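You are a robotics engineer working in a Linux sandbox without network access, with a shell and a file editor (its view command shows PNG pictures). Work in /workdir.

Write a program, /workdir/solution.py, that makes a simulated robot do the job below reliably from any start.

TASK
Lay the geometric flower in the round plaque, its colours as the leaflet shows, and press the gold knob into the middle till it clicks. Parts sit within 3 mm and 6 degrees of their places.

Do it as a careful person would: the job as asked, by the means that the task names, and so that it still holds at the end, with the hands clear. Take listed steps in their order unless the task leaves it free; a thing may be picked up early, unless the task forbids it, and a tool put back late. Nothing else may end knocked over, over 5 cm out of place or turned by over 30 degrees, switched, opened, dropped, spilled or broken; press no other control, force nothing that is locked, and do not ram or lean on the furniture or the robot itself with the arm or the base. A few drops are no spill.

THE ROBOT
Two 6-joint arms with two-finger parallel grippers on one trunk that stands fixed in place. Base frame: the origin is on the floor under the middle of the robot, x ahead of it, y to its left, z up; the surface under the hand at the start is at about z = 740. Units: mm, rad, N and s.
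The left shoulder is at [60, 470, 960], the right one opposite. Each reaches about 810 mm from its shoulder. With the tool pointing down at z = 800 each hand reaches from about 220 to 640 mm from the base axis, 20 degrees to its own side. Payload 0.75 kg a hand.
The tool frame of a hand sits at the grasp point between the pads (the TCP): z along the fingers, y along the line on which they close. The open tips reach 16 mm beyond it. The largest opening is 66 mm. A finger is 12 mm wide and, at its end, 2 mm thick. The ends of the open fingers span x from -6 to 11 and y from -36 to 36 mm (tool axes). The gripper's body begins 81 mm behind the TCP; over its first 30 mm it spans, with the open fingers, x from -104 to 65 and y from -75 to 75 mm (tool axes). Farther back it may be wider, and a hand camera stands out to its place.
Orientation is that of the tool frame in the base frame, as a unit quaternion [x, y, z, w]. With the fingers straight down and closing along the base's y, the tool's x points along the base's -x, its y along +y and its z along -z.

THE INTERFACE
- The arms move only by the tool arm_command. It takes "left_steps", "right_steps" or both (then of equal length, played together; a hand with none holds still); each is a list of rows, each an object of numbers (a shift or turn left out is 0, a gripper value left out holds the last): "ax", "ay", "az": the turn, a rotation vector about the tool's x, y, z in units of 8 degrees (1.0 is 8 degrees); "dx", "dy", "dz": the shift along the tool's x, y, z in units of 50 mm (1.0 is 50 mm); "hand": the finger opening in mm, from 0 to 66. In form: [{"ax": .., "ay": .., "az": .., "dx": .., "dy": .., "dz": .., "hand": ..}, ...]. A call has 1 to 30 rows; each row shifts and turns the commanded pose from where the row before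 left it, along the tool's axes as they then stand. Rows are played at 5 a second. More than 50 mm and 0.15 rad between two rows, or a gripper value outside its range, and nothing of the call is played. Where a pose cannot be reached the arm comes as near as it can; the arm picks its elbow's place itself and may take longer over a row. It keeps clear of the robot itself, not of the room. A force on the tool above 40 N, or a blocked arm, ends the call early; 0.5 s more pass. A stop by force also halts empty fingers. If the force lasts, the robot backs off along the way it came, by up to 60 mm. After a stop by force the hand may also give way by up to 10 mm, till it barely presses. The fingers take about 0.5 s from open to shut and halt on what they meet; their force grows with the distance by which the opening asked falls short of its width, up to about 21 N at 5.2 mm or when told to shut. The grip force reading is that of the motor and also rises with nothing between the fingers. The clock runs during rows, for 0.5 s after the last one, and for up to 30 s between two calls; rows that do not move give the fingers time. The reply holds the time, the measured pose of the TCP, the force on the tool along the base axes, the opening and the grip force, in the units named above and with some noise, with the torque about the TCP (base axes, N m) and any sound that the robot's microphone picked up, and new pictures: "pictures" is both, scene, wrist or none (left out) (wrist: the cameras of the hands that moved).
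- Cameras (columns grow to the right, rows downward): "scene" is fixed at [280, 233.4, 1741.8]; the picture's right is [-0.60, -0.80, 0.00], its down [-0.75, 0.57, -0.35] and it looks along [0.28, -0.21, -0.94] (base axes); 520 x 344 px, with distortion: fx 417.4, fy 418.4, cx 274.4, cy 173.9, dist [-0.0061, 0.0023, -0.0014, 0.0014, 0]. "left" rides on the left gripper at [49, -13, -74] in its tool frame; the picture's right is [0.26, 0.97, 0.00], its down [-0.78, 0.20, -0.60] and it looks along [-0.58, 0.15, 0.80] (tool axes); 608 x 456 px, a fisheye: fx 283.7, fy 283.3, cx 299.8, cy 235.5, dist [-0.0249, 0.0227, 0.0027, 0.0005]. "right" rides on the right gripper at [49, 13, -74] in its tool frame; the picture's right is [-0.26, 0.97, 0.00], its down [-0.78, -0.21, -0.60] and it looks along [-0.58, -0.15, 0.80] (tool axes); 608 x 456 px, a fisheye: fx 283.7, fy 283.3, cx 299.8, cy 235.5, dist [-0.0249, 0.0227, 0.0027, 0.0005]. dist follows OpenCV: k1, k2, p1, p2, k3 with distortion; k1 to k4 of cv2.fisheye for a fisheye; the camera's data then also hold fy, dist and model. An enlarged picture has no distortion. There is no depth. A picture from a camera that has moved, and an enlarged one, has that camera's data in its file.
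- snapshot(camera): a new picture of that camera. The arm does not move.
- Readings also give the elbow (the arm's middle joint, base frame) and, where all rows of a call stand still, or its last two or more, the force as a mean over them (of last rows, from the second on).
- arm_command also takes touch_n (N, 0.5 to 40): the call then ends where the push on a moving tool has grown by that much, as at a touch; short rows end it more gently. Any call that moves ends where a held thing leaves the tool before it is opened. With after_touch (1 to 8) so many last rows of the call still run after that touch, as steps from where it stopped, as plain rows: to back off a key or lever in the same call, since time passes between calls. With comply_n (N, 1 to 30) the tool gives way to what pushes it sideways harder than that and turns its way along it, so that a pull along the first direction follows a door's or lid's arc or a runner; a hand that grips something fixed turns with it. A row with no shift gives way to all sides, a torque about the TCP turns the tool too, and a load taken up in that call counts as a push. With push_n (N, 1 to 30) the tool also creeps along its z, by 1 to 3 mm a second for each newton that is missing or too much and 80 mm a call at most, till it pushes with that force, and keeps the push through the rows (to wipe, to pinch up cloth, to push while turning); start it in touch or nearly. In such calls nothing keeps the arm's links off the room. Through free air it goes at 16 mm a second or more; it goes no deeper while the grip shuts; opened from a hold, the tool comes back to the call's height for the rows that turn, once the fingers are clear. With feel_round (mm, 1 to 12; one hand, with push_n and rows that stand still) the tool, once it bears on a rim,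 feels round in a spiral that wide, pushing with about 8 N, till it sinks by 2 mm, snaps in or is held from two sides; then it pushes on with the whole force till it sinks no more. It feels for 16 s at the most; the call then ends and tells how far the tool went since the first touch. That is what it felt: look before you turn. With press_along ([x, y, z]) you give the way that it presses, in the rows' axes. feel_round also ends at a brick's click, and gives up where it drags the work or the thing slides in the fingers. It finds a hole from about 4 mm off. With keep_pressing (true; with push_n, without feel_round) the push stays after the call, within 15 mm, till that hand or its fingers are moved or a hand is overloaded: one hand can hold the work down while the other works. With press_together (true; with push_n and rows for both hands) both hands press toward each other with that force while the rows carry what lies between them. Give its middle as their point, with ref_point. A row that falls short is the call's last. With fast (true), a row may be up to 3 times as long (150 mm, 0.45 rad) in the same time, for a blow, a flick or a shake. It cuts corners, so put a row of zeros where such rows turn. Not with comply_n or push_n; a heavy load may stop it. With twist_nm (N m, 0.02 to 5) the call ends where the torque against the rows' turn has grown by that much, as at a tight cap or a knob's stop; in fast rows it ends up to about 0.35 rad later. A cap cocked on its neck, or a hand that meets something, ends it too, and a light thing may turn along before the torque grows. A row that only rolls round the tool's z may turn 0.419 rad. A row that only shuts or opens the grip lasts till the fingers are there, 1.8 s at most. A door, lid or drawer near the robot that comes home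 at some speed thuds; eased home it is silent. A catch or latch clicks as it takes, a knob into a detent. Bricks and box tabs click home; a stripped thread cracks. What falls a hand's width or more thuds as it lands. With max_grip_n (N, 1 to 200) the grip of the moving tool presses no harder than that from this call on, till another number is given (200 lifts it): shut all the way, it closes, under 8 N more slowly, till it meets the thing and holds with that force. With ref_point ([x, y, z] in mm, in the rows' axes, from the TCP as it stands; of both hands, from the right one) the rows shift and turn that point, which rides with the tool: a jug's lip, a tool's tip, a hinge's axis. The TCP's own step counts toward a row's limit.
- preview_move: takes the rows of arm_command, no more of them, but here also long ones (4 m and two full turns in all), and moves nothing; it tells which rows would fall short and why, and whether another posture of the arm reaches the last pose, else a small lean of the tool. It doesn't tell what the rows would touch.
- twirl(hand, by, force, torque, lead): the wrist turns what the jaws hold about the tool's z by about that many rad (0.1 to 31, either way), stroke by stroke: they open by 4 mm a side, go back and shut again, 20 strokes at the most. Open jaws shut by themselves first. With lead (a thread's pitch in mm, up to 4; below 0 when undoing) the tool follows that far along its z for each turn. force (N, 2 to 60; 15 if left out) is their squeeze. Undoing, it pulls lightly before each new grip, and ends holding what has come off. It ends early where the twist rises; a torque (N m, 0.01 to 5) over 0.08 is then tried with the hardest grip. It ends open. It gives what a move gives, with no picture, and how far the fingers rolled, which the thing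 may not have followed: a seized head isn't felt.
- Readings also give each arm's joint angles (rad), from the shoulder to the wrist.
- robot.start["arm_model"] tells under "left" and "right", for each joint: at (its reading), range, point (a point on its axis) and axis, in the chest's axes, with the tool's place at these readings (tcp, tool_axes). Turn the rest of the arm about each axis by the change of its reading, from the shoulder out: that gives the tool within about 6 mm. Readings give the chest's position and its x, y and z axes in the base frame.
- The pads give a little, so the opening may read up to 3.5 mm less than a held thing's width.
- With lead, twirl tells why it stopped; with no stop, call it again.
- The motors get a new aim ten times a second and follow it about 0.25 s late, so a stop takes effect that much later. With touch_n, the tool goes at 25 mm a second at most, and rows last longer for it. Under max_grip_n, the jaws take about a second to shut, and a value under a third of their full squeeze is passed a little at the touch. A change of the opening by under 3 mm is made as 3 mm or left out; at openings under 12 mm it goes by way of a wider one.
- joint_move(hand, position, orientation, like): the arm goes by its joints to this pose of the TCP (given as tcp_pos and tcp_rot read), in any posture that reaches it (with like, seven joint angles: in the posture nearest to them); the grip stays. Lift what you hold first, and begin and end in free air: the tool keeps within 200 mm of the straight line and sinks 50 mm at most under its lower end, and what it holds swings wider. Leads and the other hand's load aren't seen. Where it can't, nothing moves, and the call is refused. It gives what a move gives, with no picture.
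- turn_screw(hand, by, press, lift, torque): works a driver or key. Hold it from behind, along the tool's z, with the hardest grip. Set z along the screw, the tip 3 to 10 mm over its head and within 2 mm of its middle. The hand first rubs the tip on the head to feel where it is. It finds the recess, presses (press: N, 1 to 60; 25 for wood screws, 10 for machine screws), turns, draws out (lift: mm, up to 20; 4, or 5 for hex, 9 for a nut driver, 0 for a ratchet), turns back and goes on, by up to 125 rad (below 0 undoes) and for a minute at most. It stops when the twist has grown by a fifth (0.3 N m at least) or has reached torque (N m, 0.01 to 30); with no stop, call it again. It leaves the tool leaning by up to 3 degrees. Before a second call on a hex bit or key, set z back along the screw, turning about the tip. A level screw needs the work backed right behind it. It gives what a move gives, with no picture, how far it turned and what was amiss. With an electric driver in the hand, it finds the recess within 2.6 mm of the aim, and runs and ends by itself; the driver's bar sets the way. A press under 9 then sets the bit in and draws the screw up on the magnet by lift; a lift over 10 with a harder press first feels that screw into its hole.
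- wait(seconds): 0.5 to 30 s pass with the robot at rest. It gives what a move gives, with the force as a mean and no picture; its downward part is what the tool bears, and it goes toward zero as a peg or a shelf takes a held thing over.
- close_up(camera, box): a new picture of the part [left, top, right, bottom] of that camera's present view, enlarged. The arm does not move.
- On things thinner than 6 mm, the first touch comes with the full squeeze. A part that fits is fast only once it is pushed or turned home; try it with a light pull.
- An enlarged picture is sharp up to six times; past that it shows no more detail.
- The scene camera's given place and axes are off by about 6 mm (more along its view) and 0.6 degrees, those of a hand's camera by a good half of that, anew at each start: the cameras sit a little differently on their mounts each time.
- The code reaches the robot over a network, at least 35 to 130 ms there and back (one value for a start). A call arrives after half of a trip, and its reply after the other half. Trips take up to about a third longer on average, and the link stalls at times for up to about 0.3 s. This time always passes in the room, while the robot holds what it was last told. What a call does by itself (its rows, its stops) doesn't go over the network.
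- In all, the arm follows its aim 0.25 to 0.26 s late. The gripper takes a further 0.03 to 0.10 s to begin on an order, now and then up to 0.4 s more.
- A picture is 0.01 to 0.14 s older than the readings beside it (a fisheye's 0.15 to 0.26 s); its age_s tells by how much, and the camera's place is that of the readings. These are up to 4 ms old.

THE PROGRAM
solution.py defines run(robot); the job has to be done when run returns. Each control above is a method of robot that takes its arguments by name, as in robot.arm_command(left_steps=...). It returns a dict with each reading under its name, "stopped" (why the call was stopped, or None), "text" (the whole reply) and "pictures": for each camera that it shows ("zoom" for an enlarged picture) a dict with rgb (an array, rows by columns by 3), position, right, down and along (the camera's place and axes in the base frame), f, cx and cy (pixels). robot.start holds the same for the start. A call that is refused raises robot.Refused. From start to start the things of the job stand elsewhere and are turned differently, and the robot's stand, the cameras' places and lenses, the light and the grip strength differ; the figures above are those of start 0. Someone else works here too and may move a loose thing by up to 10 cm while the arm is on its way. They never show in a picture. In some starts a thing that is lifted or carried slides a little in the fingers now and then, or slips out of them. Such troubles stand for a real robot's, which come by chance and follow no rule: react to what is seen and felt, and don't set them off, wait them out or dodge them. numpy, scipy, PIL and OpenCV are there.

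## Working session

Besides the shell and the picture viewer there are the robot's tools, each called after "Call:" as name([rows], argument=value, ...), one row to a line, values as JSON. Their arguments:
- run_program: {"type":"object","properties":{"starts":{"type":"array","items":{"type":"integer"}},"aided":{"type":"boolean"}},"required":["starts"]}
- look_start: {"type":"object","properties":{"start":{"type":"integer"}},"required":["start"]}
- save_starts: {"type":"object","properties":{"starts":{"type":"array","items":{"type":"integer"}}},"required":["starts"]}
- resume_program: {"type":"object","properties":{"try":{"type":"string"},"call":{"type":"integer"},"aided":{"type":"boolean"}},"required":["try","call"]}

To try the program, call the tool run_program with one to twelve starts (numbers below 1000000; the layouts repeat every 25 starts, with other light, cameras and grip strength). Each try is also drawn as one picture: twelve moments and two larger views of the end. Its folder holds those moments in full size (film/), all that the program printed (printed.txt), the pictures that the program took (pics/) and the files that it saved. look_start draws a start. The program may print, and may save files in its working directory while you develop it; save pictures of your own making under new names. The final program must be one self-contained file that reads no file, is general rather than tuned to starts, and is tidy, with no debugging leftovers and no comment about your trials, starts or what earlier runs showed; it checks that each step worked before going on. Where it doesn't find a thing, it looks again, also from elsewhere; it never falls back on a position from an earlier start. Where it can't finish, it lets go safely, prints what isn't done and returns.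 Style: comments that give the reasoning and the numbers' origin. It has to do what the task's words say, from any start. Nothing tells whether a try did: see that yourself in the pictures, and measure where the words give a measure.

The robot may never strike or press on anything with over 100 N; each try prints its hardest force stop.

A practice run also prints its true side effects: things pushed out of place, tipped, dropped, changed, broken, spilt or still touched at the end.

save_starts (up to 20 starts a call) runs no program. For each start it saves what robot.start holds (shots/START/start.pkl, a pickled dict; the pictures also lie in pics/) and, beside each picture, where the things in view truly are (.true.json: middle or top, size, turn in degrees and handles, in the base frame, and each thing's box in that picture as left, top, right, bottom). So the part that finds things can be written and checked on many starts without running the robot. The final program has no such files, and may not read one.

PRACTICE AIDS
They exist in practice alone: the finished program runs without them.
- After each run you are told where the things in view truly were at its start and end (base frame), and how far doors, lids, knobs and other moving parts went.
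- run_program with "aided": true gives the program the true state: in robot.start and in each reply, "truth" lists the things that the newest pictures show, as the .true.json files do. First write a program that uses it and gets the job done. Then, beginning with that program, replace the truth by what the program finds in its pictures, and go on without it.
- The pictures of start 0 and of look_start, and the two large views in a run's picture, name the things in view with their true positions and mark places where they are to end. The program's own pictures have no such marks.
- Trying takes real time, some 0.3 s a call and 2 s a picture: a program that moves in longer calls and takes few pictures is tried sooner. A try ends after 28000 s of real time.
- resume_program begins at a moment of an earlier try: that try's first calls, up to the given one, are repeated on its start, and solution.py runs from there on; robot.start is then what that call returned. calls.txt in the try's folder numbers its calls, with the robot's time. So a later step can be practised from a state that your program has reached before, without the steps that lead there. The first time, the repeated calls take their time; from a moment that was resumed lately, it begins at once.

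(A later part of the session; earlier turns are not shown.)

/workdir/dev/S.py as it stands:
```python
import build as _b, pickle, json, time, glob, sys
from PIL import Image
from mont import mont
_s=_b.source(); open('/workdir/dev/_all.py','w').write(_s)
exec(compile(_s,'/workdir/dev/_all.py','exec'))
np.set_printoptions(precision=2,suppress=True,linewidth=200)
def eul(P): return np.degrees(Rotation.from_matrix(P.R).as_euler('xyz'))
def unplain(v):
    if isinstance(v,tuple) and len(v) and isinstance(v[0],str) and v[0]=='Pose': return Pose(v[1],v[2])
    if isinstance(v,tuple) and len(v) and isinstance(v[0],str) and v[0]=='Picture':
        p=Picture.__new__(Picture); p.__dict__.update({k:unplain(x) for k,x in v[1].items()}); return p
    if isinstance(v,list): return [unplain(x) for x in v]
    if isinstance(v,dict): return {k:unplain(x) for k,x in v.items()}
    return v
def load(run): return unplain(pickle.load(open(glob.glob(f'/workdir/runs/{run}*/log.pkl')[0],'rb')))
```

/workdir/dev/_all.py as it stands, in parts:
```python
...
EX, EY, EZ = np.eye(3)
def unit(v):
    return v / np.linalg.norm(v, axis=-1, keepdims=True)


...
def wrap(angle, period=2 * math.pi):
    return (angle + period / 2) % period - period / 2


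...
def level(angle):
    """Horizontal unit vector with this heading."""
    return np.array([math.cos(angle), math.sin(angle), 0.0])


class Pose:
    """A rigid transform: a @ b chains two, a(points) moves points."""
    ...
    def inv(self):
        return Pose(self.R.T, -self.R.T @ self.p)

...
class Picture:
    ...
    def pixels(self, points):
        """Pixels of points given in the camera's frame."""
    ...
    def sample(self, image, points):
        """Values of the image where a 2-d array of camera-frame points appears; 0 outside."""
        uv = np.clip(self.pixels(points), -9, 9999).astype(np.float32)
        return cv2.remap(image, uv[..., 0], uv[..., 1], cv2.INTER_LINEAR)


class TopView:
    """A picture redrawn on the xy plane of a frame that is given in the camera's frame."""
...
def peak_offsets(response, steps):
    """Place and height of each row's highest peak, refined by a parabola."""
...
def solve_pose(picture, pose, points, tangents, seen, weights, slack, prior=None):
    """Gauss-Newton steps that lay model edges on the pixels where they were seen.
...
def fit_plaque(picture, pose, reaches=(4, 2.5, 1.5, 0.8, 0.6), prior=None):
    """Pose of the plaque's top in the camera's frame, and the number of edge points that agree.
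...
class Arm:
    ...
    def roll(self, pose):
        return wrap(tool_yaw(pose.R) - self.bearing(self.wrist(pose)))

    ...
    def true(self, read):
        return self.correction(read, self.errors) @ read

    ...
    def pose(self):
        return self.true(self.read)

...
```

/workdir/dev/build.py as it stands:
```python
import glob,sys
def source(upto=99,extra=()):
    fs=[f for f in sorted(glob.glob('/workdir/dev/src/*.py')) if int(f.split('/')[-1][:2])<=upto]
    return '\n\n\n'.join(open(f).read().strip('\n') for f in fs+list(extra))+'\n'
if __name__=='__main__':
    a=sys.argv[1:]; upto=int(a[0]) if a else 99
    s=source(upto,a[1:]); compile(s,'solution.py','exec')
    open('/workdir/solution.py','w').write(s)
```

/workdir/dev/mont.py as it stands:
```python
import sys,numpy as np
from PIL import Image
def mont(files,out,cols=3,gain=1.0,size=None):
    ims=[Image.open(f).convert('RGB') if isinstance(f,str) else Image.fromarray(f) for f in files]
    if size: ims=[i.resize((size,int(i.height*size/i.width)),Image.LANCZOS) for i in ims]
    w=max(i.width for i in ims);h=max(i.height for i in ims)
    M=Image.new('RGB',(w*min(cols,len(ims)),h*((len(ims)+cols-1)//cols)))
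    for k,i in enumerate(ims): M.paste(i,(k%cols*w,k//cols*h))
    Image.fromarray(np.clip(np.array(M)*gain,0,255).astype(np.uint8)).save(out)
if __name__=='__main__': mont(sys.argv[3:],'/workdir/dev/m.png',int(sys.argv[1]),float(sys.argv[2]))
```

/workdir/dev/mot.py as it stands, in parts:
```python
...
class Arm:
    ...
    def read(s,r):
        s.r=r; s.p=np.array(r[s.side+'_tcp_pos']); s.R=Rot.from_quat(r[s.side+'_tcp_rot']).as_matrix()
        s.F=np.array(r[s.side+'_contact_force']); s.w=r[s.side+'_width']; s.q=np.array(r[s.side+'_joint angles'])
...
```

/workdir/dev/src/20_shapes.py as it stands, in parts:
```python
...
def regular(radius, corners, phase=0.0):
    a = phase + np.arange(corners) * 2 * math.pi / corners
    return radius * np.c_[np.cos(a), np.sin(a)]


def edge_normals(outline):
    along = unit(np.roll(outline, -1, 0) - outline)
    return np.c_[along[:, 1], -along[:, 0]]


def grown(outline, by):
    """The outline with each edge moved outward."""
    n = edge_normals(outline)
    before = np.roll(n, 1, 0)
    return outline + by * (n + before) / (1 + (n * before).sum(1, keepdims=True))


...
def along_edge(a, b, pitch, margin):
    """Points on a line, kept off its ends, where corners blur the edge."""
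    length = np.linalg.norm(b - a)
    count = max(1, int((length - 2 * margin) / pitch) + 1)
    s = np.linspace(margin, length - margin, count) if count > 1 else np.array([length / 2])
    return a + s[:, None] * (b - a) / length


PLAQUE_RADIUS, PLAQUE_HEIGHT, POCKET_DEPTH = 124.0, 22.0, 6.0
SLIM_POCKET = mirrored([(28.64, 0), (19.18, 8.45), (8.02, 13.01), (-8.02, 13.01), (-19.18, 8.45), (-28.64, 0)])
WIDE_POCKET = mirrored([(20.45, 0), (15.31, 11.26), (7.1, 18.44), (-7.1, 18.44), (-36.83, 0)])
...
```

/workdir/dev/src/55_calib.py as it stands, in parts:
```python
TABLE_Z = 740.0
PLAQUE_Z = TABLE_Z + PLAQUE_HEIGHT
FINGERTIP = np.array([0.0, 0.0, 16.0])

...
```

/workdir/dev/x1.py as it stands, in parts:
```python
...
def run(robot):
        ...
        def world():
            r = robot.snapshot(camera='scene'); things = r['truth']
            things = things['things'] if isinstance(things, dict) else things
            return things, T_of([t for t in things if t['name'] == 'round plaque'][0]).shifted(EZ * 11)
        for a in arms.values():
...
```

View /workdir/dev/m.png

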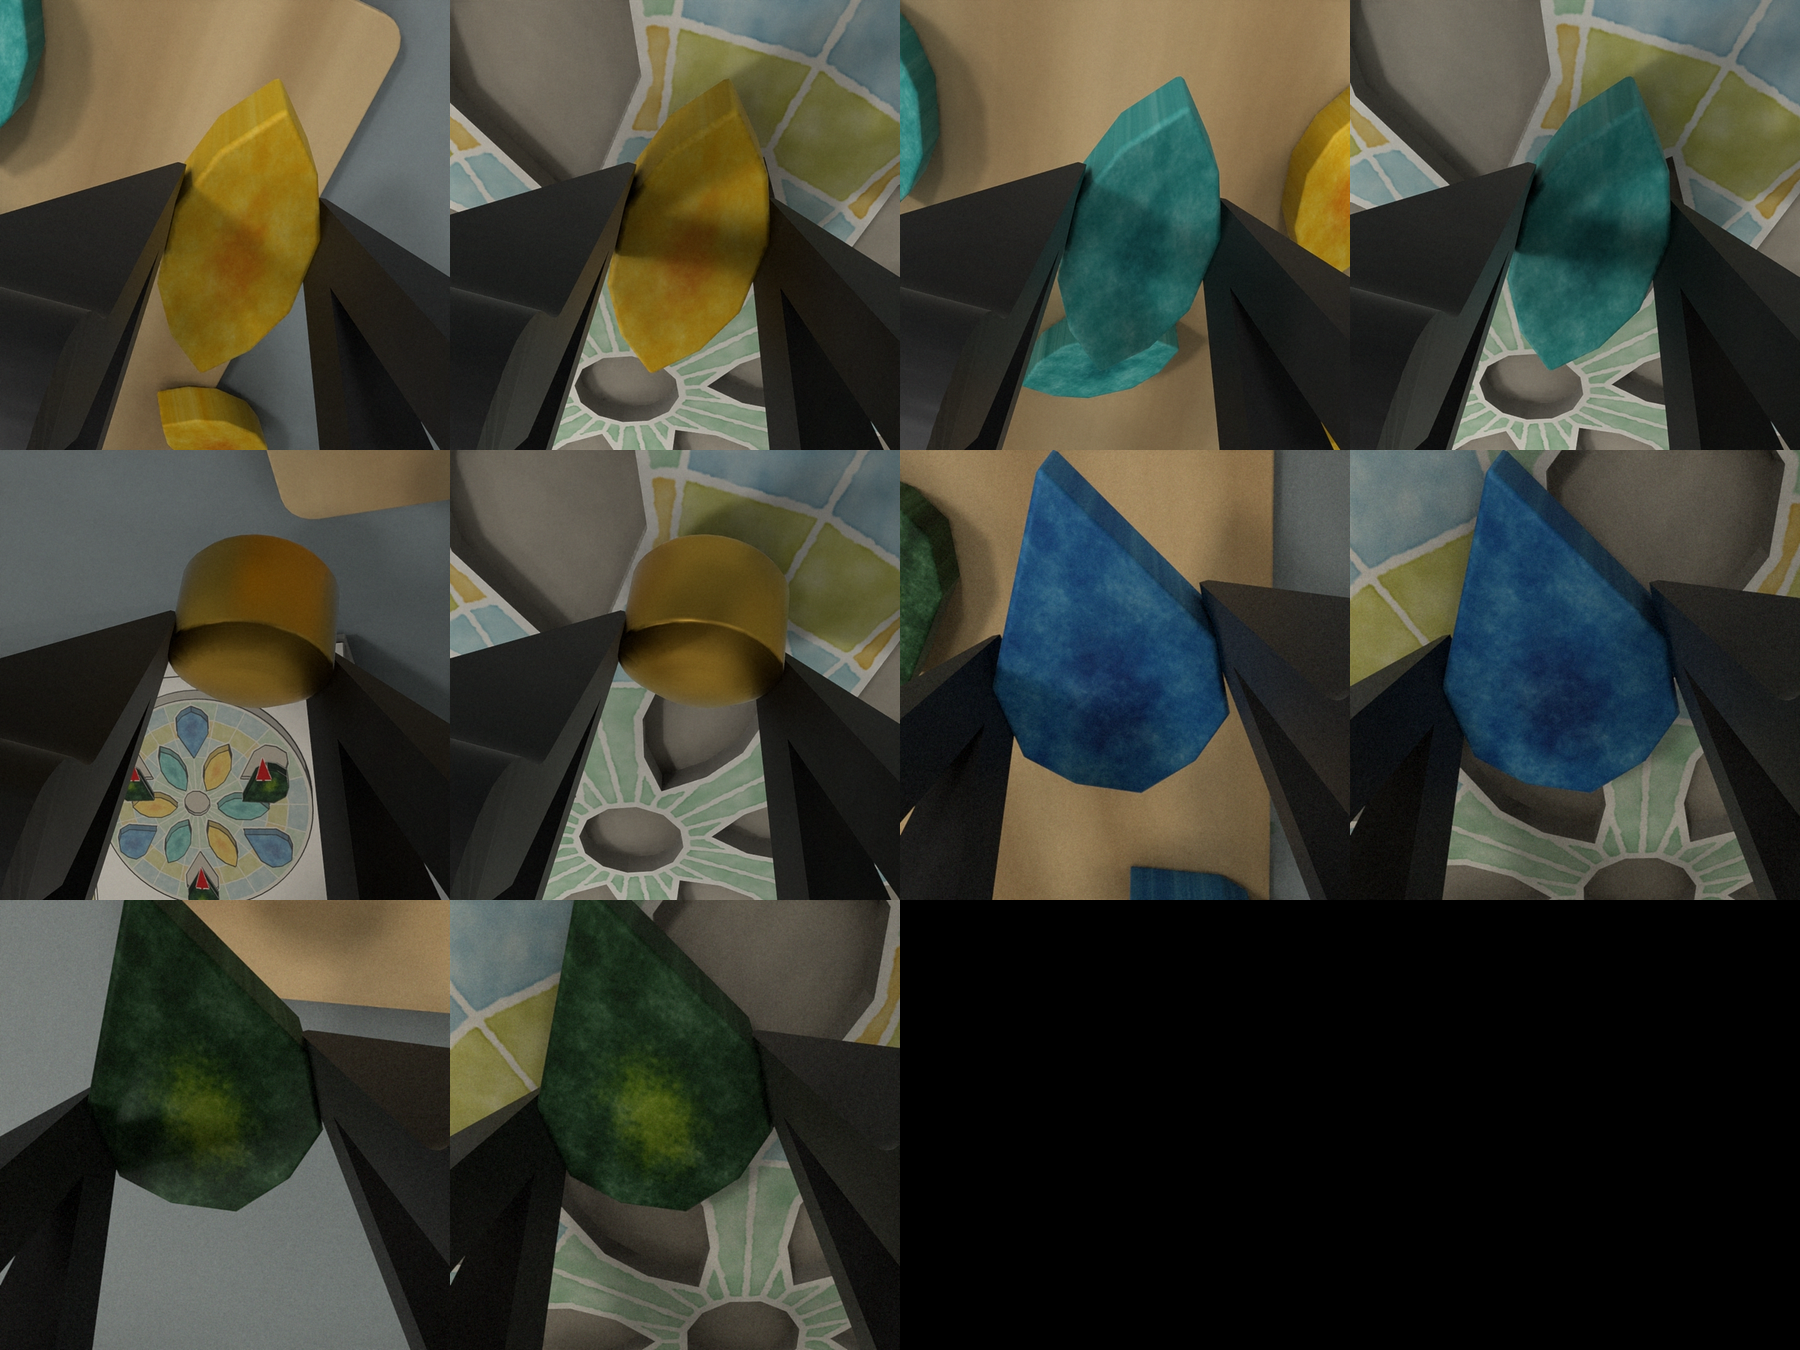

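View /workdir/dev/r.png

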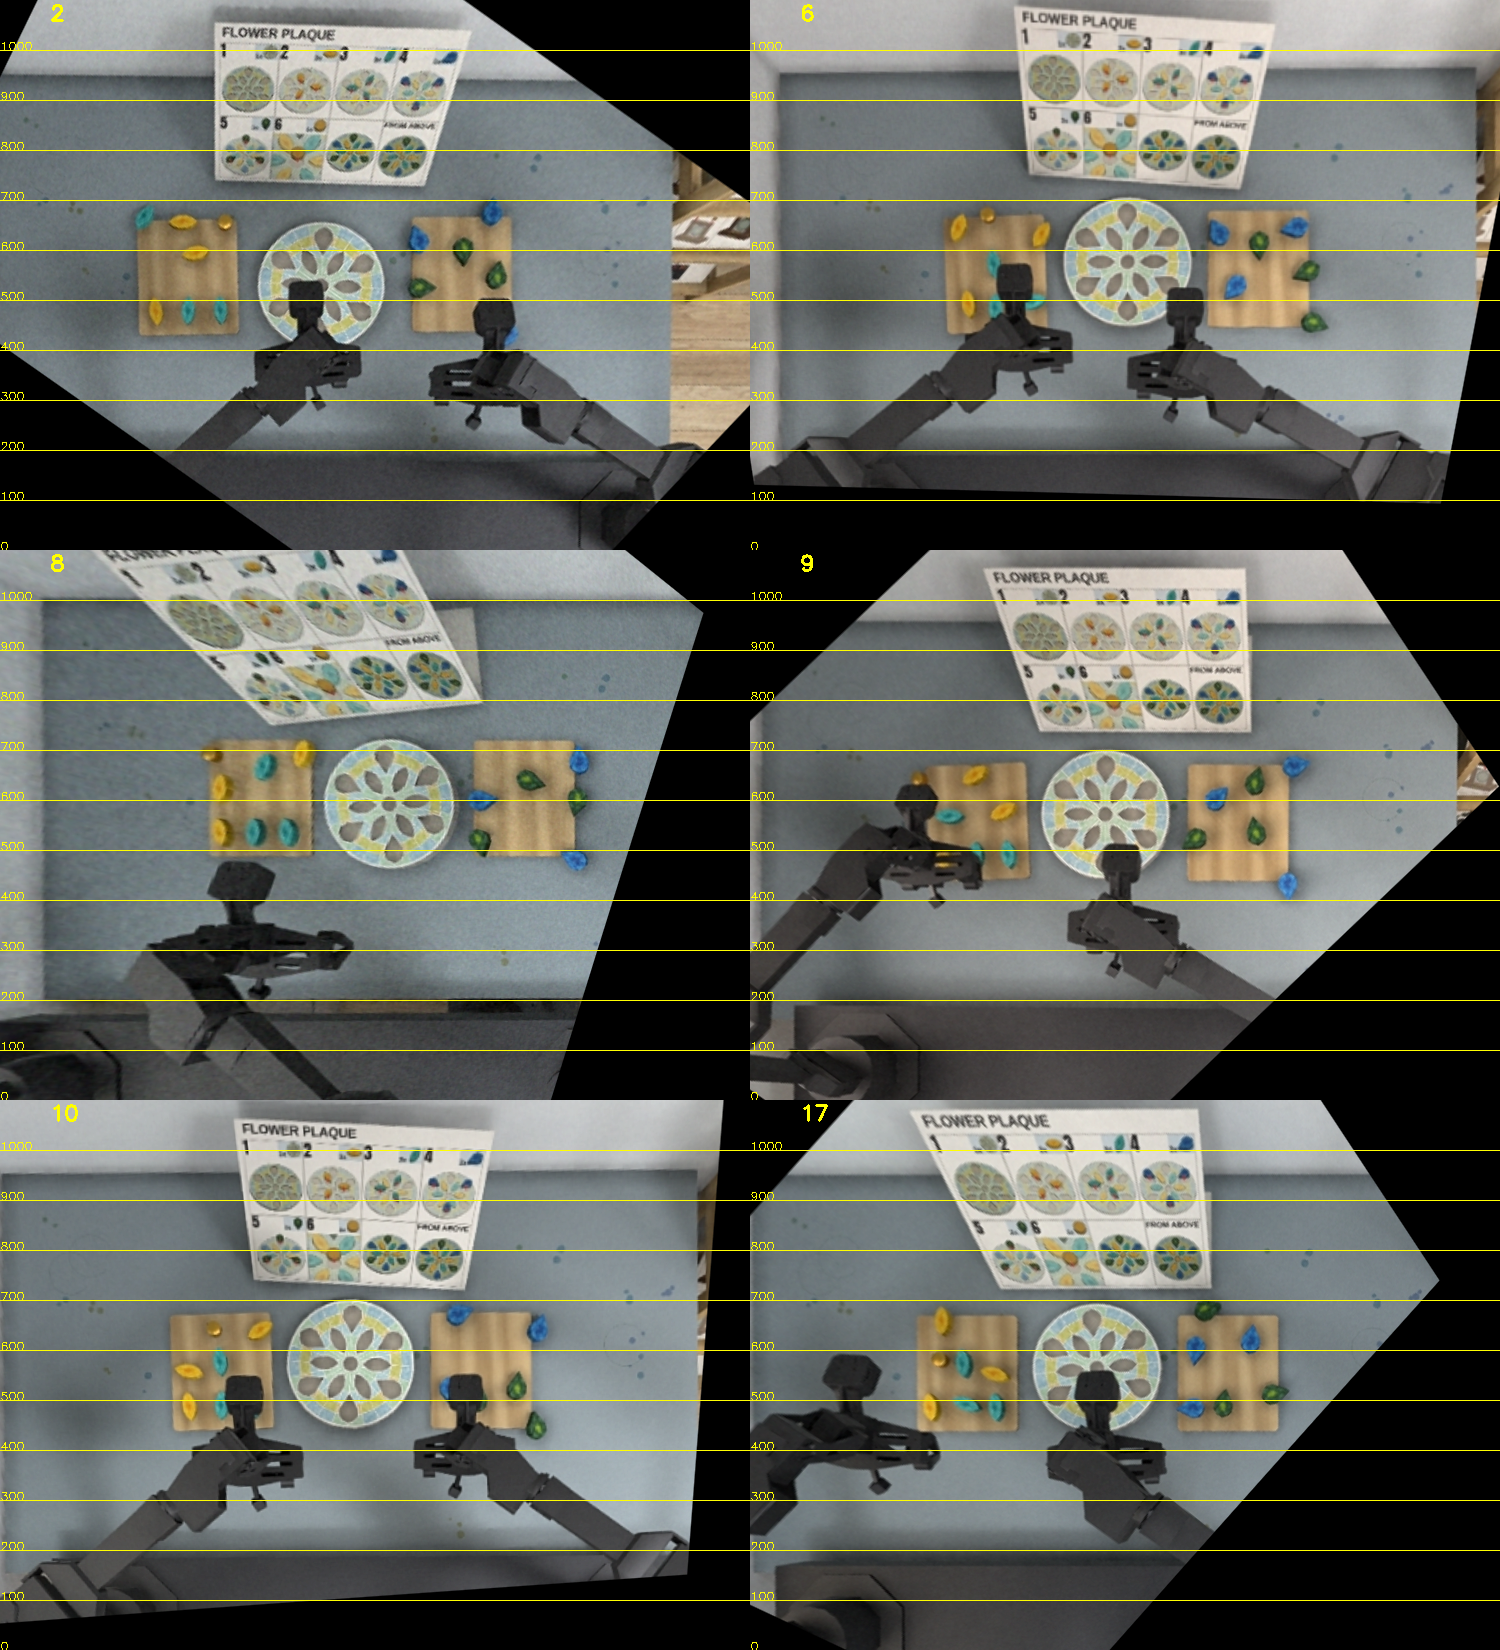

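```bash
cd /workdir/dev; sed -i "s#glob.glob(f'/workdir/runs/{run}\*/log.pkl')\[0\]#f'/workdir/runs/{run}/log.pkl'#" S.py; python3 - <<'E'
from S import *
N=[1,2,3,5,7,8,9,12,15,16]
D={n:load(f'010_start{n}')[0] for n in N}
print([D[n]['leaflet'].rgb.shape for n in N])
ims=[]
for n in N:
    d=D[n]; p=d['leaflet']; c=d['guess'].p
    t=math.radians(32); up=np.array([math.sin(t),0,math.cos(t)])
    F=Pose(np.array([-EY,-up,np.cross(-EY,-up)]).T,[808,c[1],873])
    v=TopView(p,p.pose.inv()@F,(-240,240),(-190,190),1.2); ims.append(np.clip(v.rgb*230/np.percentile(v.rgb,90,axis=(0,1)),0,255).astype(np.uint8))
mont(ims+[D[3]['plain'].rgb[:316,:400],D[8]['plain'].rgb[:316,:400]],'m.png',4,1.0)
E
```

```text
[(347, 520, 3), (347, 520, 3), (347, 520, 3), (347, 520, 3), (347, 520, 3), (347, 520, 3), (347, 520, 3), (347, 520, 3), (347, 520, 3), (347, 520, 3)]
```

View /workdir/dev/m.png

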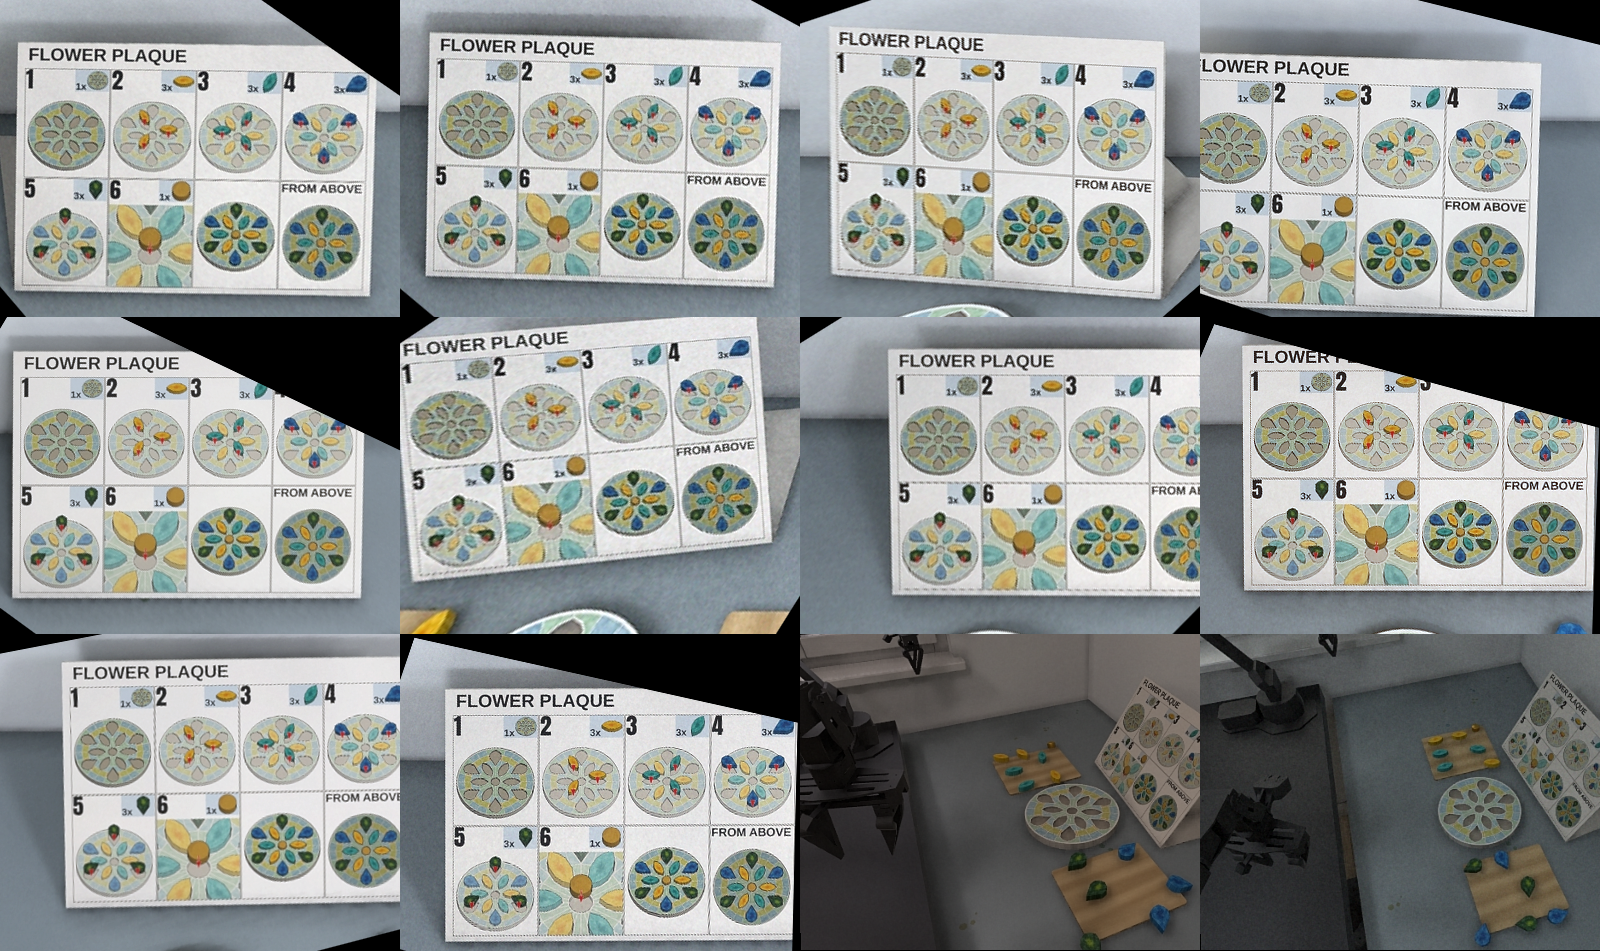

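```bash
cd /workdir/dev; cat >> S.py <<'E'
def truth_of(n):
    out={}
    for c in ('scene','left','right'):
        t=json.load(open(f'/workdir/shots/{n}/pics/000_{c}.true.json')); t=t['things'] if isinstance(t,dict) else t
        for x in t: out[(x['name'],tuple(x['centre']))]=x
    return list(out.values())
E
cat > t.py <<'E'
from S import *
import matplotlib; matplotlib.use('Agg'); import matplotlib.pyplot as plt
N=[1,2,3,5,7,8,9,12,15,16]
fig,ax=plt.subplots(2,5,figsize=(17,8))
for a,n in zip(ax.flat,N):
    d=load(f'010_start{n}')[0]; p=d['plaque']
    P,k=fit_plaque(p,p.pose.inv()@d['guess'],(5,4,4,2.5,1.5,.8,.6)); B=p.pose@P
    v=TopView(p,P,(-85,85),(-85,85),0.7).rgb.reshape(-1,3); w=v[v.min(1)>np.percentile(v.min(1),93)].mean(0)
    T=[t for t in truth_of(n) if t['name']=='round plaque'][0]
    print(n,k,(B.p-T['centre']-[0,0,11]).round(1),eul(B).round(1),T['yaw'],w.round())
    px=np.vstack([cv2.blur(d[s].rgb,(3,3))[::3,::3].reshape(-1,3) for s in ('left','right','plaque')]).astype(float)
    q=np.log(px/w+0.04)
    a.scatter(q[:,0]-q[:,1],q[:,2]-q[:,1],c=np.clip(px/w,0,1),s=2); a.set_xlim(-1.8,.9); a.set_ylim(-2.6,1); a.grid(); a.set_title(n)
plt.tight_layout(); plt.savefig('m.png',dpi=85)
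E
python3 t.py
```

```text
Traceback (most recent call last):
  File "/workdir/dev/t.py", line 2, in <module>
    import matplotlib; matplotlib.use('Agg'); import matplotlib.pyplot as plt
    ^^^^^^^^^^^^^^^^^
ModuleNotFoundError: No module named 'matplotlib'
```

```bash
cd /workdir/dev; cat > t.py <<'E'
from S import *
N=[1,2,3,5,7,8,9,12,15,16]
ims=[]
def chart(px,w):
    q=np.log(px/w+0.04); im=np.full((360,280,3),255,np.uint8)
    for g in np.arange(-2.5,1.1,.5):
        c=(0,0,0) if g==0 else (210,210,210); cv2.line(im,(int((g+1.8)*100),0),(int((g+1.8)*100),360),c); cv2.line(im,(0,int((1-g)*100)),(280,int((1-g)*100)),c)
    x=np.clip((q[:,0]-q[:,1]+1.8)*100,0,279).astype(int); y=np.clip((1-(q[:,2]-q[:,1]))*100,0,359).astype(int)
    im[y,x]=np.clip(px/w*230,0,255); return im
for n in N:
    d=load(f'010_start{n}')[0]; p=d['plaque']
    P,k=fit_plaque(p,p.pose.inv()@d['guess'],(5,4,4,2.5,1.5,.8,.6)); B=p.pose@P
    v=TopView(p,P,(-85,85),(-85,85),0.7).rgb.reshape(-1,3); w=v[v.min(1)>np.percentile(v.min(1),93)].mean(0)
    T=[t for t in truth_of(n) if t['name']=='round plaque'][0]
    print(n,k,(B.p-T['centre']-[0,0,11]).round(1),eul(B).round(1),T['yaw'],w.round())
    ims.append(chart(np.vstack([cv2.blur(d[s].rgb,(3,3)).reshape(-1,3) for s in ('left','right','plaque')]).astype(float),w))
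for run in ('009_start4','009_start13','009_start7'):
    L=load(run)
    for names in (('yellow petal','teal petal','gold knob'),('blue petal','green petal')):
        es=[e for e in L if e.get('name') in names]
        if not es: continue
        o=[e for e in es if e['tag']=='over']
        if not o: continue
        v=o[0]['zoom'].rgb.reshape(-1,3).astype(float); w=v[v.min(1)>np.percentile(v.min(1),98)].mean(0); print(run,w)
        ims.append(chart(np.vstack([cv2.blur(e['zoom'].rgb,(5,5))[::4,::4].reshape(-1,3) for e in es]).astype(float),w))
mont(ims,'m.png',5,1.0)
E
python3 t.py
```

```text
1 773 [-1.8  6.4 11.3] [-0.3 -0.3 30.8] -89.0 [120. 122. 122.]
2 773 [-0.8  0.6  2.5] [-0.1 -0.2 27.1] -92.0 [122. 124. 119.]
3 770 [  1.  -17.1   9.6] [-0.2 -0.2 29.9] -90.0 [123. 117. 110.]
5 775 [-18.3  10.9  17.3] [ 0.5 -0.1 29.8] -90.0 [126. 121. 114.]
7 774 [-5.5  3.8  8.1] [ 0.1 -0.2 30.3] -90.0 [180. 179. 168.]
8 778 [3.6 9.  8.3] [ 0.4 -0.4 35.6] 96.0 [122. 126. 121.]
9 772 [  2.9 -15.3  15.1] [-0.3 -0.1 29.5] -90.0 [122. 121. 115.]
12 782 [ 5.6 -3.6 14.5] [-0.7 -0.3 33.8] -86.0 [168. 140. 123.]
15 773 [12.2  8.4 19. ] [-0.3 -0.5 54.5] 175.0 [129. 131. 125.]
16 778 [-14.3   9.4   6.7] [ 0.4  0.1 31.7] -88.0 [154. 157. 158.]
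009_start4 [137.81 135.99 127.34]
009_start4 [108.37 106.73  98.31]
009_start13 [136.51 133.28 129.69]
009_start13 [139.37 137.11 127.96]
```

View /workdir/dev/m.png

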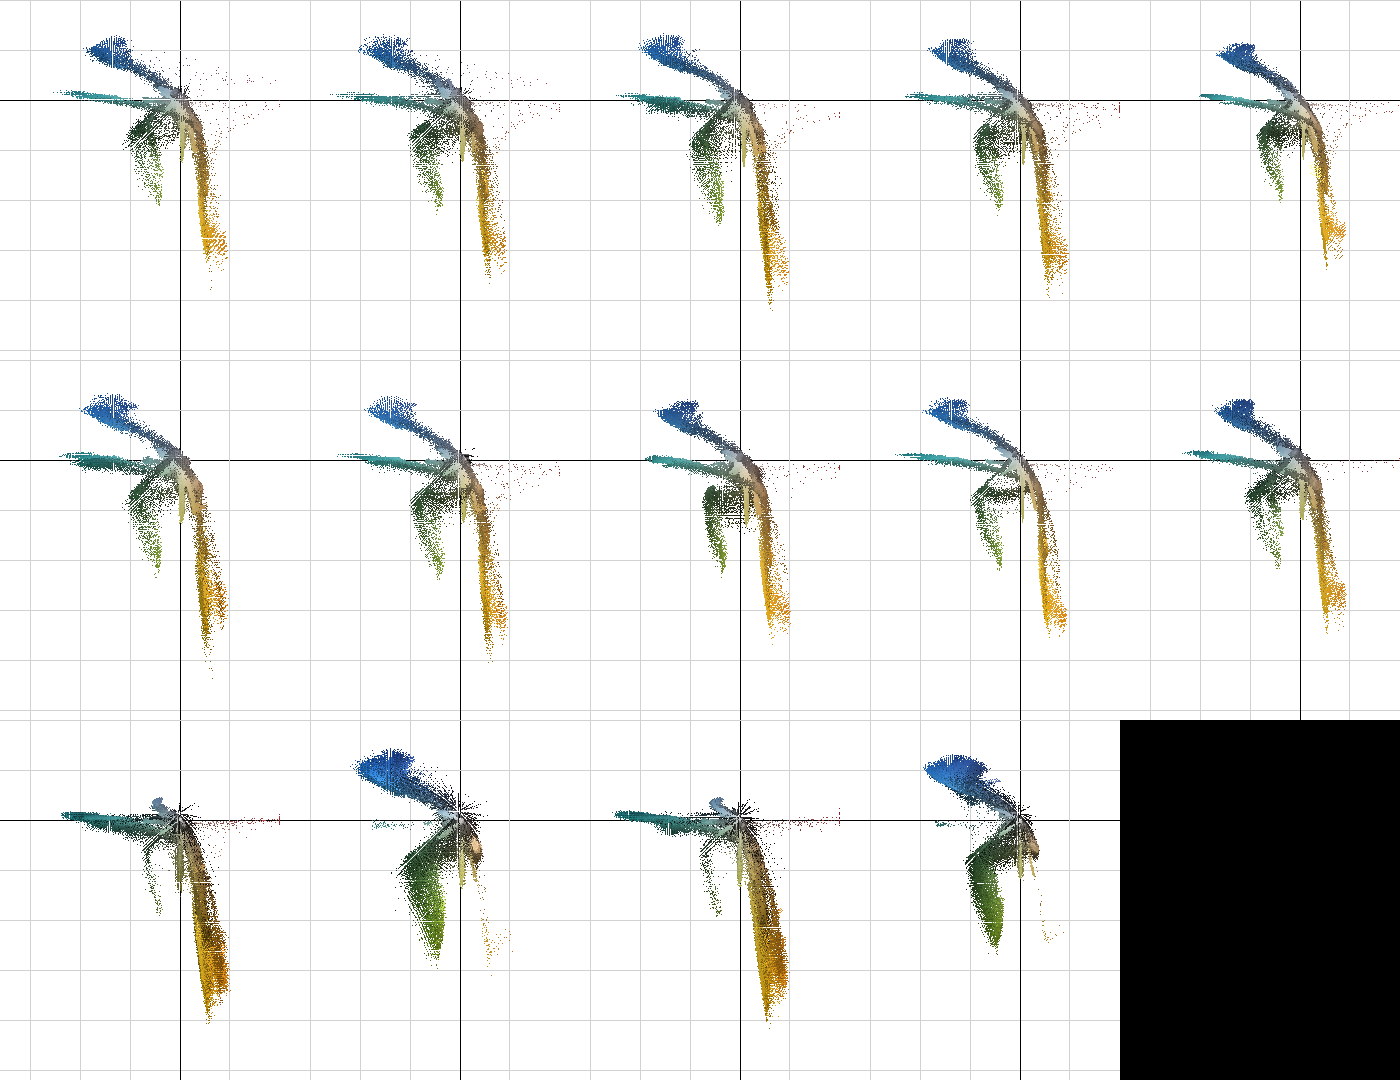

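```bash
cd /workdir/dev; cat > src/40_parts.py <<'E'
class Kind:
    """A sort of part: an upright prism with its origin in the middle of its bottom, between its flats."""

    def __init__(self, name, colour, outline, height, turns):
        self.name, self.colour, self.outline, self.height = name, colour, outline, height
        self.turns = turns  # it looks the same after a turn by 2 pi / turns
        self.width = np.ptp(outline[:, 1])
        self.normals = edge_normals(outline)

    def silhouette(self, eye):
        """Corners of its outline as seen from a point, both in its own frame."""
        facing = ((eye[:2] - self.outline) * self.normals).sum(1) > 0
        corners = []
        for k, (x, y) in enumerate(self.outline):
            corners.append([x, y, 0 if facing[k - 1] else self.height])
            if facing[k] != facing[k - 1]:
                corners.append([x, y, 0 if facing[k] else self.height])
        return np.array(corners)


# A petal is half a millimetre smaller all round than its pocket.
SLIM, WIDE = grown(SLIM_POCKET, -0.5), grown(WIDE_POCKET, -0.5)
YELLOW = Kind("yellow petal", "yellow", SLIM, 16.6, 2)
TEAL = Kind("teal petal", "teal", SLIM, 16.6, 2)
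BLUE = Kind("blue petal", "blue", WIDE, 16.6, 1)
GREEN = Kind("green petal", "green", WIDE, 16.6, 1)
KNOB = Kind("gold knob", "yellow", regular(14.0, 32), 19.5, 32)
KINDS = (YELLOW, TEAL, BLUE, GREEN, KNOB)


def colour_margin(rgb, white, colour):
    """How far each pixel lies inside a part's range of colour (below 0: outside).

    Ratios of channels don't change with shade. The bounds run between the parts and the nearest
    other things: wood and olive tiles for yellow, the grey-blue table, the pale green tiles.
    """
    r, g, b = np.moveaxis(np.log(rgb / white + 0.04), -1, 0)
    red, blue = r - g, b - g
    bounds = {"yellow": (-blue - 0.75, 3 * red),
              "teal": (-red - 0.38, 2 * (0.22 - blue), 3 * (blue + 0.17)),
              "blue": (-red - 0.3, 1.5 * (blue - 0.25)),
              "green": (2 * (-red - 0.06), 2 * (-blue - 0.12), -g - 0.3)}[colour]
    return np.minimum.reduce(bounds).astype(np.float32)


def colour_contrast(rgb, colour):
    """A measure that drops where one passes from such a part to anything around it."""
    weights = {"yellow": (1, 0, -1), "teal": (-1, 1, 0), "blue": (-1, 0, 1), "green": (-1.9, 1.6, -0.2)}[colour]
    return np.log(rgb + 5) @ np.float32(weights)


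def lying(picture, z, z_spread, tilt_spread):
    """Prior for solve_pose: the part lies about level with its bottom at about this height."""
    def rows(pose):
        base = picture.pose @ pose
        up, tilt = picture.pose.R[2], np.cross(base.R[:, 2], EZ)
        jac = np.zeros((3, 6))
        jac[0, :3], jac[1:, 3:] = up / z_spread, picture.pose.R[:2] / tilt_spread
        return jac, np.r_[(z - base.p[2]) / z_spread, tilt[:2] / tilt_spread]
    return rows


def fit_part(picture, kind, pose, reaches, prior):
    """Pose of a part in the camera's frame from its silhouette, and the share of it that agrees."""
    rgb = picture.rgb.astype(np.float32)
    grain = np.linalg.norm(pose.p) / picture.focal[0]
    pitch, pad = max(0.1, grain / 3), 8
    for reach in reaches:
        eye = pose.inv().p
        corners = kind.silhouette(eye)
        edge = [(p, unit(b - a)) for a, b in zip(corners, np.roll(corners, -1, 0)) for p in along_edge(a, b, 1.5, 1.0)]
        points, tangents = np.array(edge).transpose(1, 0, 2)
        outward = unit(np.cross(tangents, eye - points))
        count = math.ceil(max(reach, 1.5 * grain) / pitch) + pad
        steps = pitch * np.arange(-count, count + 1)
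        strip = picture.sample(rgb, pose(points[:, None] + outward[:, None] * steps[:, None]))
        # The mean over a millimetre of edge on each side takes out most of the grain.
        for shift in (-0.5, 0.5):
            strip += picture.sample(rgb, pose((points + shift * tangents)[:, None] + outward[:, None] * steps[:, None]))
        strip = cv2.GaussianBlur(strip / 3, (9, 1), 1.3)
        contrast = colour_contrast(strip, kind.colour)
        inner, outer = slice(pad - 3, -pad - 3), slice(pad + 3, -pad + 3)
        drop = contrast[:, inner] - contrast[:, outer]
        # A logarithm moves a blurred edge to its dark side; the plain change of colour does not.
        change = np.linalg.norm(strip[:, inner] - strip[:, outer], axis=2)
        offset, _, k = peak_offsets(np.maximum(drop, 0) * change ** (1 if reach < 2 else 0.3), steps[pad:-pad])
        rows = np.arange(len(k))
        own = colour_margin(strip[rows, k], picture.white, kind.colour) > -0.3
        good = own & (drop[rows, k] > 0.17) & (strip[rows, k + 2 * pad - 1].sum(1) > 0)
        if good.sum() < 12:
            return pose, 0.0
        seen = picture.pixels(pose(points + outward * offset[:, None]))
        pose, miss = solve_pose(picture, pose, points, tangents, seen, good * 1.0, 0.15 + 0.5 * max(reach, grain), prior)
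    return pose, float((good & (abs(miss) < max(0.3, 0.7 * grain))).mean())


def match_part(view, mask, kind, eye):
    """Best place for a part's silhouette on a mask of its colour: score (1 is a full match), xy, yaw."""
    best = (-9,)
    size = int(110 / view.pitch) | 1
    for yaw in np.arange(0, 2 * math.pi / kind.turns, 0.2):
        part = Pose.flat(0, 0, -kind.height / 2, yaw)
        corners = part(kind.silhouette(part.inv()(eye)))
        flat = eye[:2] + (corners[:, :2] - eye[:2]) * eye[2] / (eye[2] - corners[:, 2:])
        drawn = np.zeros((size, size), np.uint8)
        cv2.fillConvexPoly(drawn, np.int32(16 * (flat / view.pitch + size // 2)), 1, 8, 4)
        rim = cv2.dilate(drawn, np.ones((7, 7), np.uint8)) - drawn
        weights = (drawn / drawn.sum() - 0.7 * rim / rim.sum()).astype(np.float32)
        scores = cv2.matchTemplate(np.pad(mask, size // 2), weights, cv2.TM_CCORR)
        _, score, _, place = cv2.minMaxLoc(scores)
        if score > best[0]:
            best = score, place, yaw, drawn
    return best


def spot_parts(picture, colour, xs, ys, pitch=1.5):
    """Rough base poses of the parts of one colour in an area: a list of (kind, pose, score)."""
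    z = TABLE_Z + 14
    view = TopView(picture, picture.pose.inv() @ Pose.flat(0, 0, z), xs, ys, pitch)
    mask = (colour_margin(cv2.GaussianBlur(view.rgb, (0, 0), 0.7), picture.white, colour) > 0).astype(np.uint8)
    mask = cv2.morphologyEx(cv2.morphologyEx(mask, cv2.MORPH_CLOSE, np.ones((3, 3))), cv2.MORPH_OPEN, np.ones((3, 3)))
    count, labels, boxes, middles = cv2.connectedComponentsWithStats(mask)
    found = []
    for k in range(1, count):
        left, top, width, height, _ = boxes[k]
        blob = np.pad(labels[top:top + height, left:left + width] == k, 8).astype(np.float32)
        eye = picture.pose.p - np.r_[view.place(*middles[k]), z]
        # Parts that touch in the picture make one blob: take them off it one by one.
        while 350 < blob.sum() * pitch ** 2 < 9000:
            (score, (column, row), yaw, drawn), kind = max(
                ((match_part(view, blob, kind, eye), kind) for kind in KINDS if kind.colour == colour), key=lambda m: m[0][0])
            if score < 0.45:
                break
            found.append((kind, Pose.flat(*view.place(left - 8 + column, top - 8 + row), z - kind.height / 2, yaw), score))
            half = len(drawn) // 2
            cover = np.zeros(np.add(blob.shape, 2 * half), np.uint8)
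            cover[row:row + len(drawn), column:column + len(drawn)] = cv2.dilate(drawn, np.ones((5, 5), np.uint8))
            blob *= 1 - cover[half:-half, half:-half]
    return found
E
python3 - <<'E'
import re
s=open('/workdir/dev/src/55_calib.py').read()
s=s.replace("TABLE_Z = 740.0\nPLAQUE_Z = TABLE_Z + PLAQUE_HEIGHT\n","")
open('/workdir/dev/src/55_calib.py','w').write(s)
s=open('/workdir/dev/src/20_shapes.py').read()
s=s.replace("SLIM_POCKET = mirrored","TABLE_Z = 740.0\nPLAQUE_Z = TABLE_Z + PLAQUE_HEIGHT\nSLIM_POCKET = mirrored",1)
open('/workdir/dev/src/20_shapes.py','w').write(s)
E
cat >> S.py <<'E'
def overlay(pic,kind,pose,im=None,col=(255,0,255),up=1):
    im=(pic.rgb.copy() if up==1 else cv2.resize(pic.rgb,None,fx=up,fy=up,interpolation=cv2.INTER_CUBIC)) if im is None else im
    c=kind.silhouette(pose.inv().p); pts=np.vstack([np.linspace(a,b,5) for a,b in zip(c,np.roll(c,-1,0))])
    uv=(pic.pixels(pose(pts))+.5)*up-.5; cv2.polylines(im,[np.int32(uv*16)],True,col,1,cv2.LINE_AA,4); return im
KN={k.name:k for k in KINDS}
E
cat > t.py <<'E'
from S import *
N=[1,2,3,5,7,8,9,12,15,16]
for n in N:
    d=load(f'010_start{n}')[0]; p=d['plaque']
    P,k=fit_plaque(p,p.pose.inv()@d['guess'],(5,4,4,2.5,1.5,.8,.6)); B=p.pose@P
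    v=TopView(p,P,(-85,85),(-85,85),0.7).rgb.reshape(-1,3); w=v[v.min(1)>np.percentile(v.min(1),93)].mean(0)
    TT=truth_of(n); T=[t for t in TT if t['name']=='round plaque'][0]
    fix=Pose.flat(*T['centre'][:2],762,B.yaw)@B.inv()
    for src in (('plain',),('left','right')):
        out=[];t0=time.time()
        for s in src:
            p=d[s]; p.pose=fix@p.pose; p.white=w
            for c in ('yellow','teal','blue','green'):
                for kind,pose,score in spot_parts(p,c,(220,725),(-620,620)):
                    ts=[t for t in TT if t['name'] in KN]; t=min(ts,key=lambda t:np.linalg.norm(np.array(t['centre'])[:2]-pose.p[:2]))
                    e=np.linalg.norm(np.array(t['centre'])[:2]-pose.p[:2]+(level(math.radians(t['yaw']))[:2]*8 if kind.turns==1 else 0)); ey=math.degrees(wrap(pose.yaw-math.radians(t['yaw']),2*math.pi/kind.turns))
                    out.append((t['name']==kind.name,e,abs(ey),score,kind.name))
        a=np.array([o[:4] for o in out],float)
        print(n,src,len(out),'right',a[:,0].sum(),'maxerr',a[:,1:3].max(0).round(),'minscore',a[:,3].min().round(2),[(o[4],round(o[1]),round(o[3],2)) for o in out if not o[0] or o[1]>10],round(time.time()-t0,1))
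E
python3 t.py
```

```text
1 ('plain',) 12 right 12.0 maxerr [ 5. 15.] minscore 0.68 [] 0.4
1 ('left', 'right') 13 right 13.0 maxerr [4. 8.] minscore 0.56 [] 0.4
2 ('plain',) 12 right 12.0 maxerr [ 7. 14.] minscore 0.72 [] 0.3
2 ('left', 'right') 13 right 13.0 maxerr [7. 7.] minscore 0.55 [] 0.4
3 ('plain',) 12 right 11.0 maxerr [ 7. 16.] minscore 0.61 [('gold knob', 4, 0.73)] 0.4
3 ('left', 'right') 13 right 13.0 maxerr [18.  9.] minscore 0.54 [('gold knob', 18, 0.54)] 0.4
5 ('plain',) 12 right 11.0 maxerr [ 6. 14.] minscore 0.72 [('gold knob', 2, 0.73)] 0.3
5 ('left', 'right') 13 right 13.0 maxerr [ 6. 11.] minscore 0.67 [] 0.4
7 ('plain',) 12 right 12.0 maxerr [ 6. 16.] minscore 0.69 [] 0.4
7 ('left', 'right') 13 right 13.0 maxerr [ 6. 13.] minscore 0.49 [] 0.4
8 ('plain',) 12 right 12.0 maxerr [ 6. 20.] minscore 0.66 [] 0.4
8 ('left', 'right') 13 right 13.0 maxerr [9. 8.] minscore 0.64 [] 0.4
9 ('plain',) 12 right 12.0 maxerr [ 8. 15.] minscore 0.7 [] 0.4
9 ('left', 'right') 13 right 13.0 maxerr [10.  6.] minscore 0.59 [('gold knob', 10, 0.59)] 0.4
12 ('plain',) 12 right 12.0 maxerr [  9. 179.] minscore 0.67 [] 0.4
12 ('left', 'right') 13 right 13.0 maxerr [ 7. 10.] minscore 0.61 [] 0.4
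15 ('plain',) 12 right 12.0 maxerr [ 7. 18.] minscore 0.69 [] 0.3
15 ('left', 'right') 13 right 13.0 maxerr [ 4. 11.] minscore 0.63 [] 0.4
16 ('plain',) 12 right 12.0 maxerr [ 8. 14.] minscore 0.69 [] 0.3
16 ('left', 'right') 13 right 13.0 maxerr [7. 8.] minscore 0.54 [] 0.4
```

```bash
cd /workdir/dev; cat > t.py <<'E'
from S import *
ims=[]
for n in [1,2,3,5,7,8,9,12,15,16]:
    d=load(f'010_start{n}')[0]; p=d['plaque']
    P,k=fit_plaque(p,p.pose.inv()@d['guess'],(5,4,4,2.5,1.5,.8,.6)); B=p.pose@P
    v=TopView(p,P,(-85,85),(-85,85),0.7).rgb.reshape(-1,3); w=v[v.min(1)>np.percentile(v.min(1),93)].mean(0)
    TT=truth_of(n); T=[t for t in TT if t['name']=='round plaque'][0]
    p=d['left']; p.pose=Pose.flat(*T['centre'][:2],762,B.yaw)@B.inv()@p.pose
    c=[t for t in TT if t['name']=='gold knob'][0]['centre']
    v=TopView(p,p.pose.inv()@Pose.flat(*c),(-40,40),(-40,40),0.5)
    a=np.clip(v.rgb/w*220,0,255).astype(np.uint8); m=colour_margin(v.rgb,w,'yellow')
    ims.append(np.vstack([a,np.clip(np.stack([m]*3,-1)*250+128,0,255).astype(np.uint8)]))
row=np.hstack(ims); ims=[]
for run in ('009_start4','009_start13'):
    for e in load(run):
        if e.get('name')=='gold knob' and e['tag']!='held':
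            a=e['zoom'].rgb; m=colour_margin(a.astype(np.float32),np.array([137,135,128.]),'yellow')
            ims.append(cv2.resize(np.vstack([np.clip(a*1.6,0,255).astype(np.uint8),np.clip(np.stack([m]*3,-1)*250+128,0,255).astype(np.uint8)]),(200,400),interpolation=cv2.INTER_AREA))
Image.fromarray(np.vstack([row,np.hstack(ims)])).save('m.png')
E
python3 t.py
```

```text
(no output)
```

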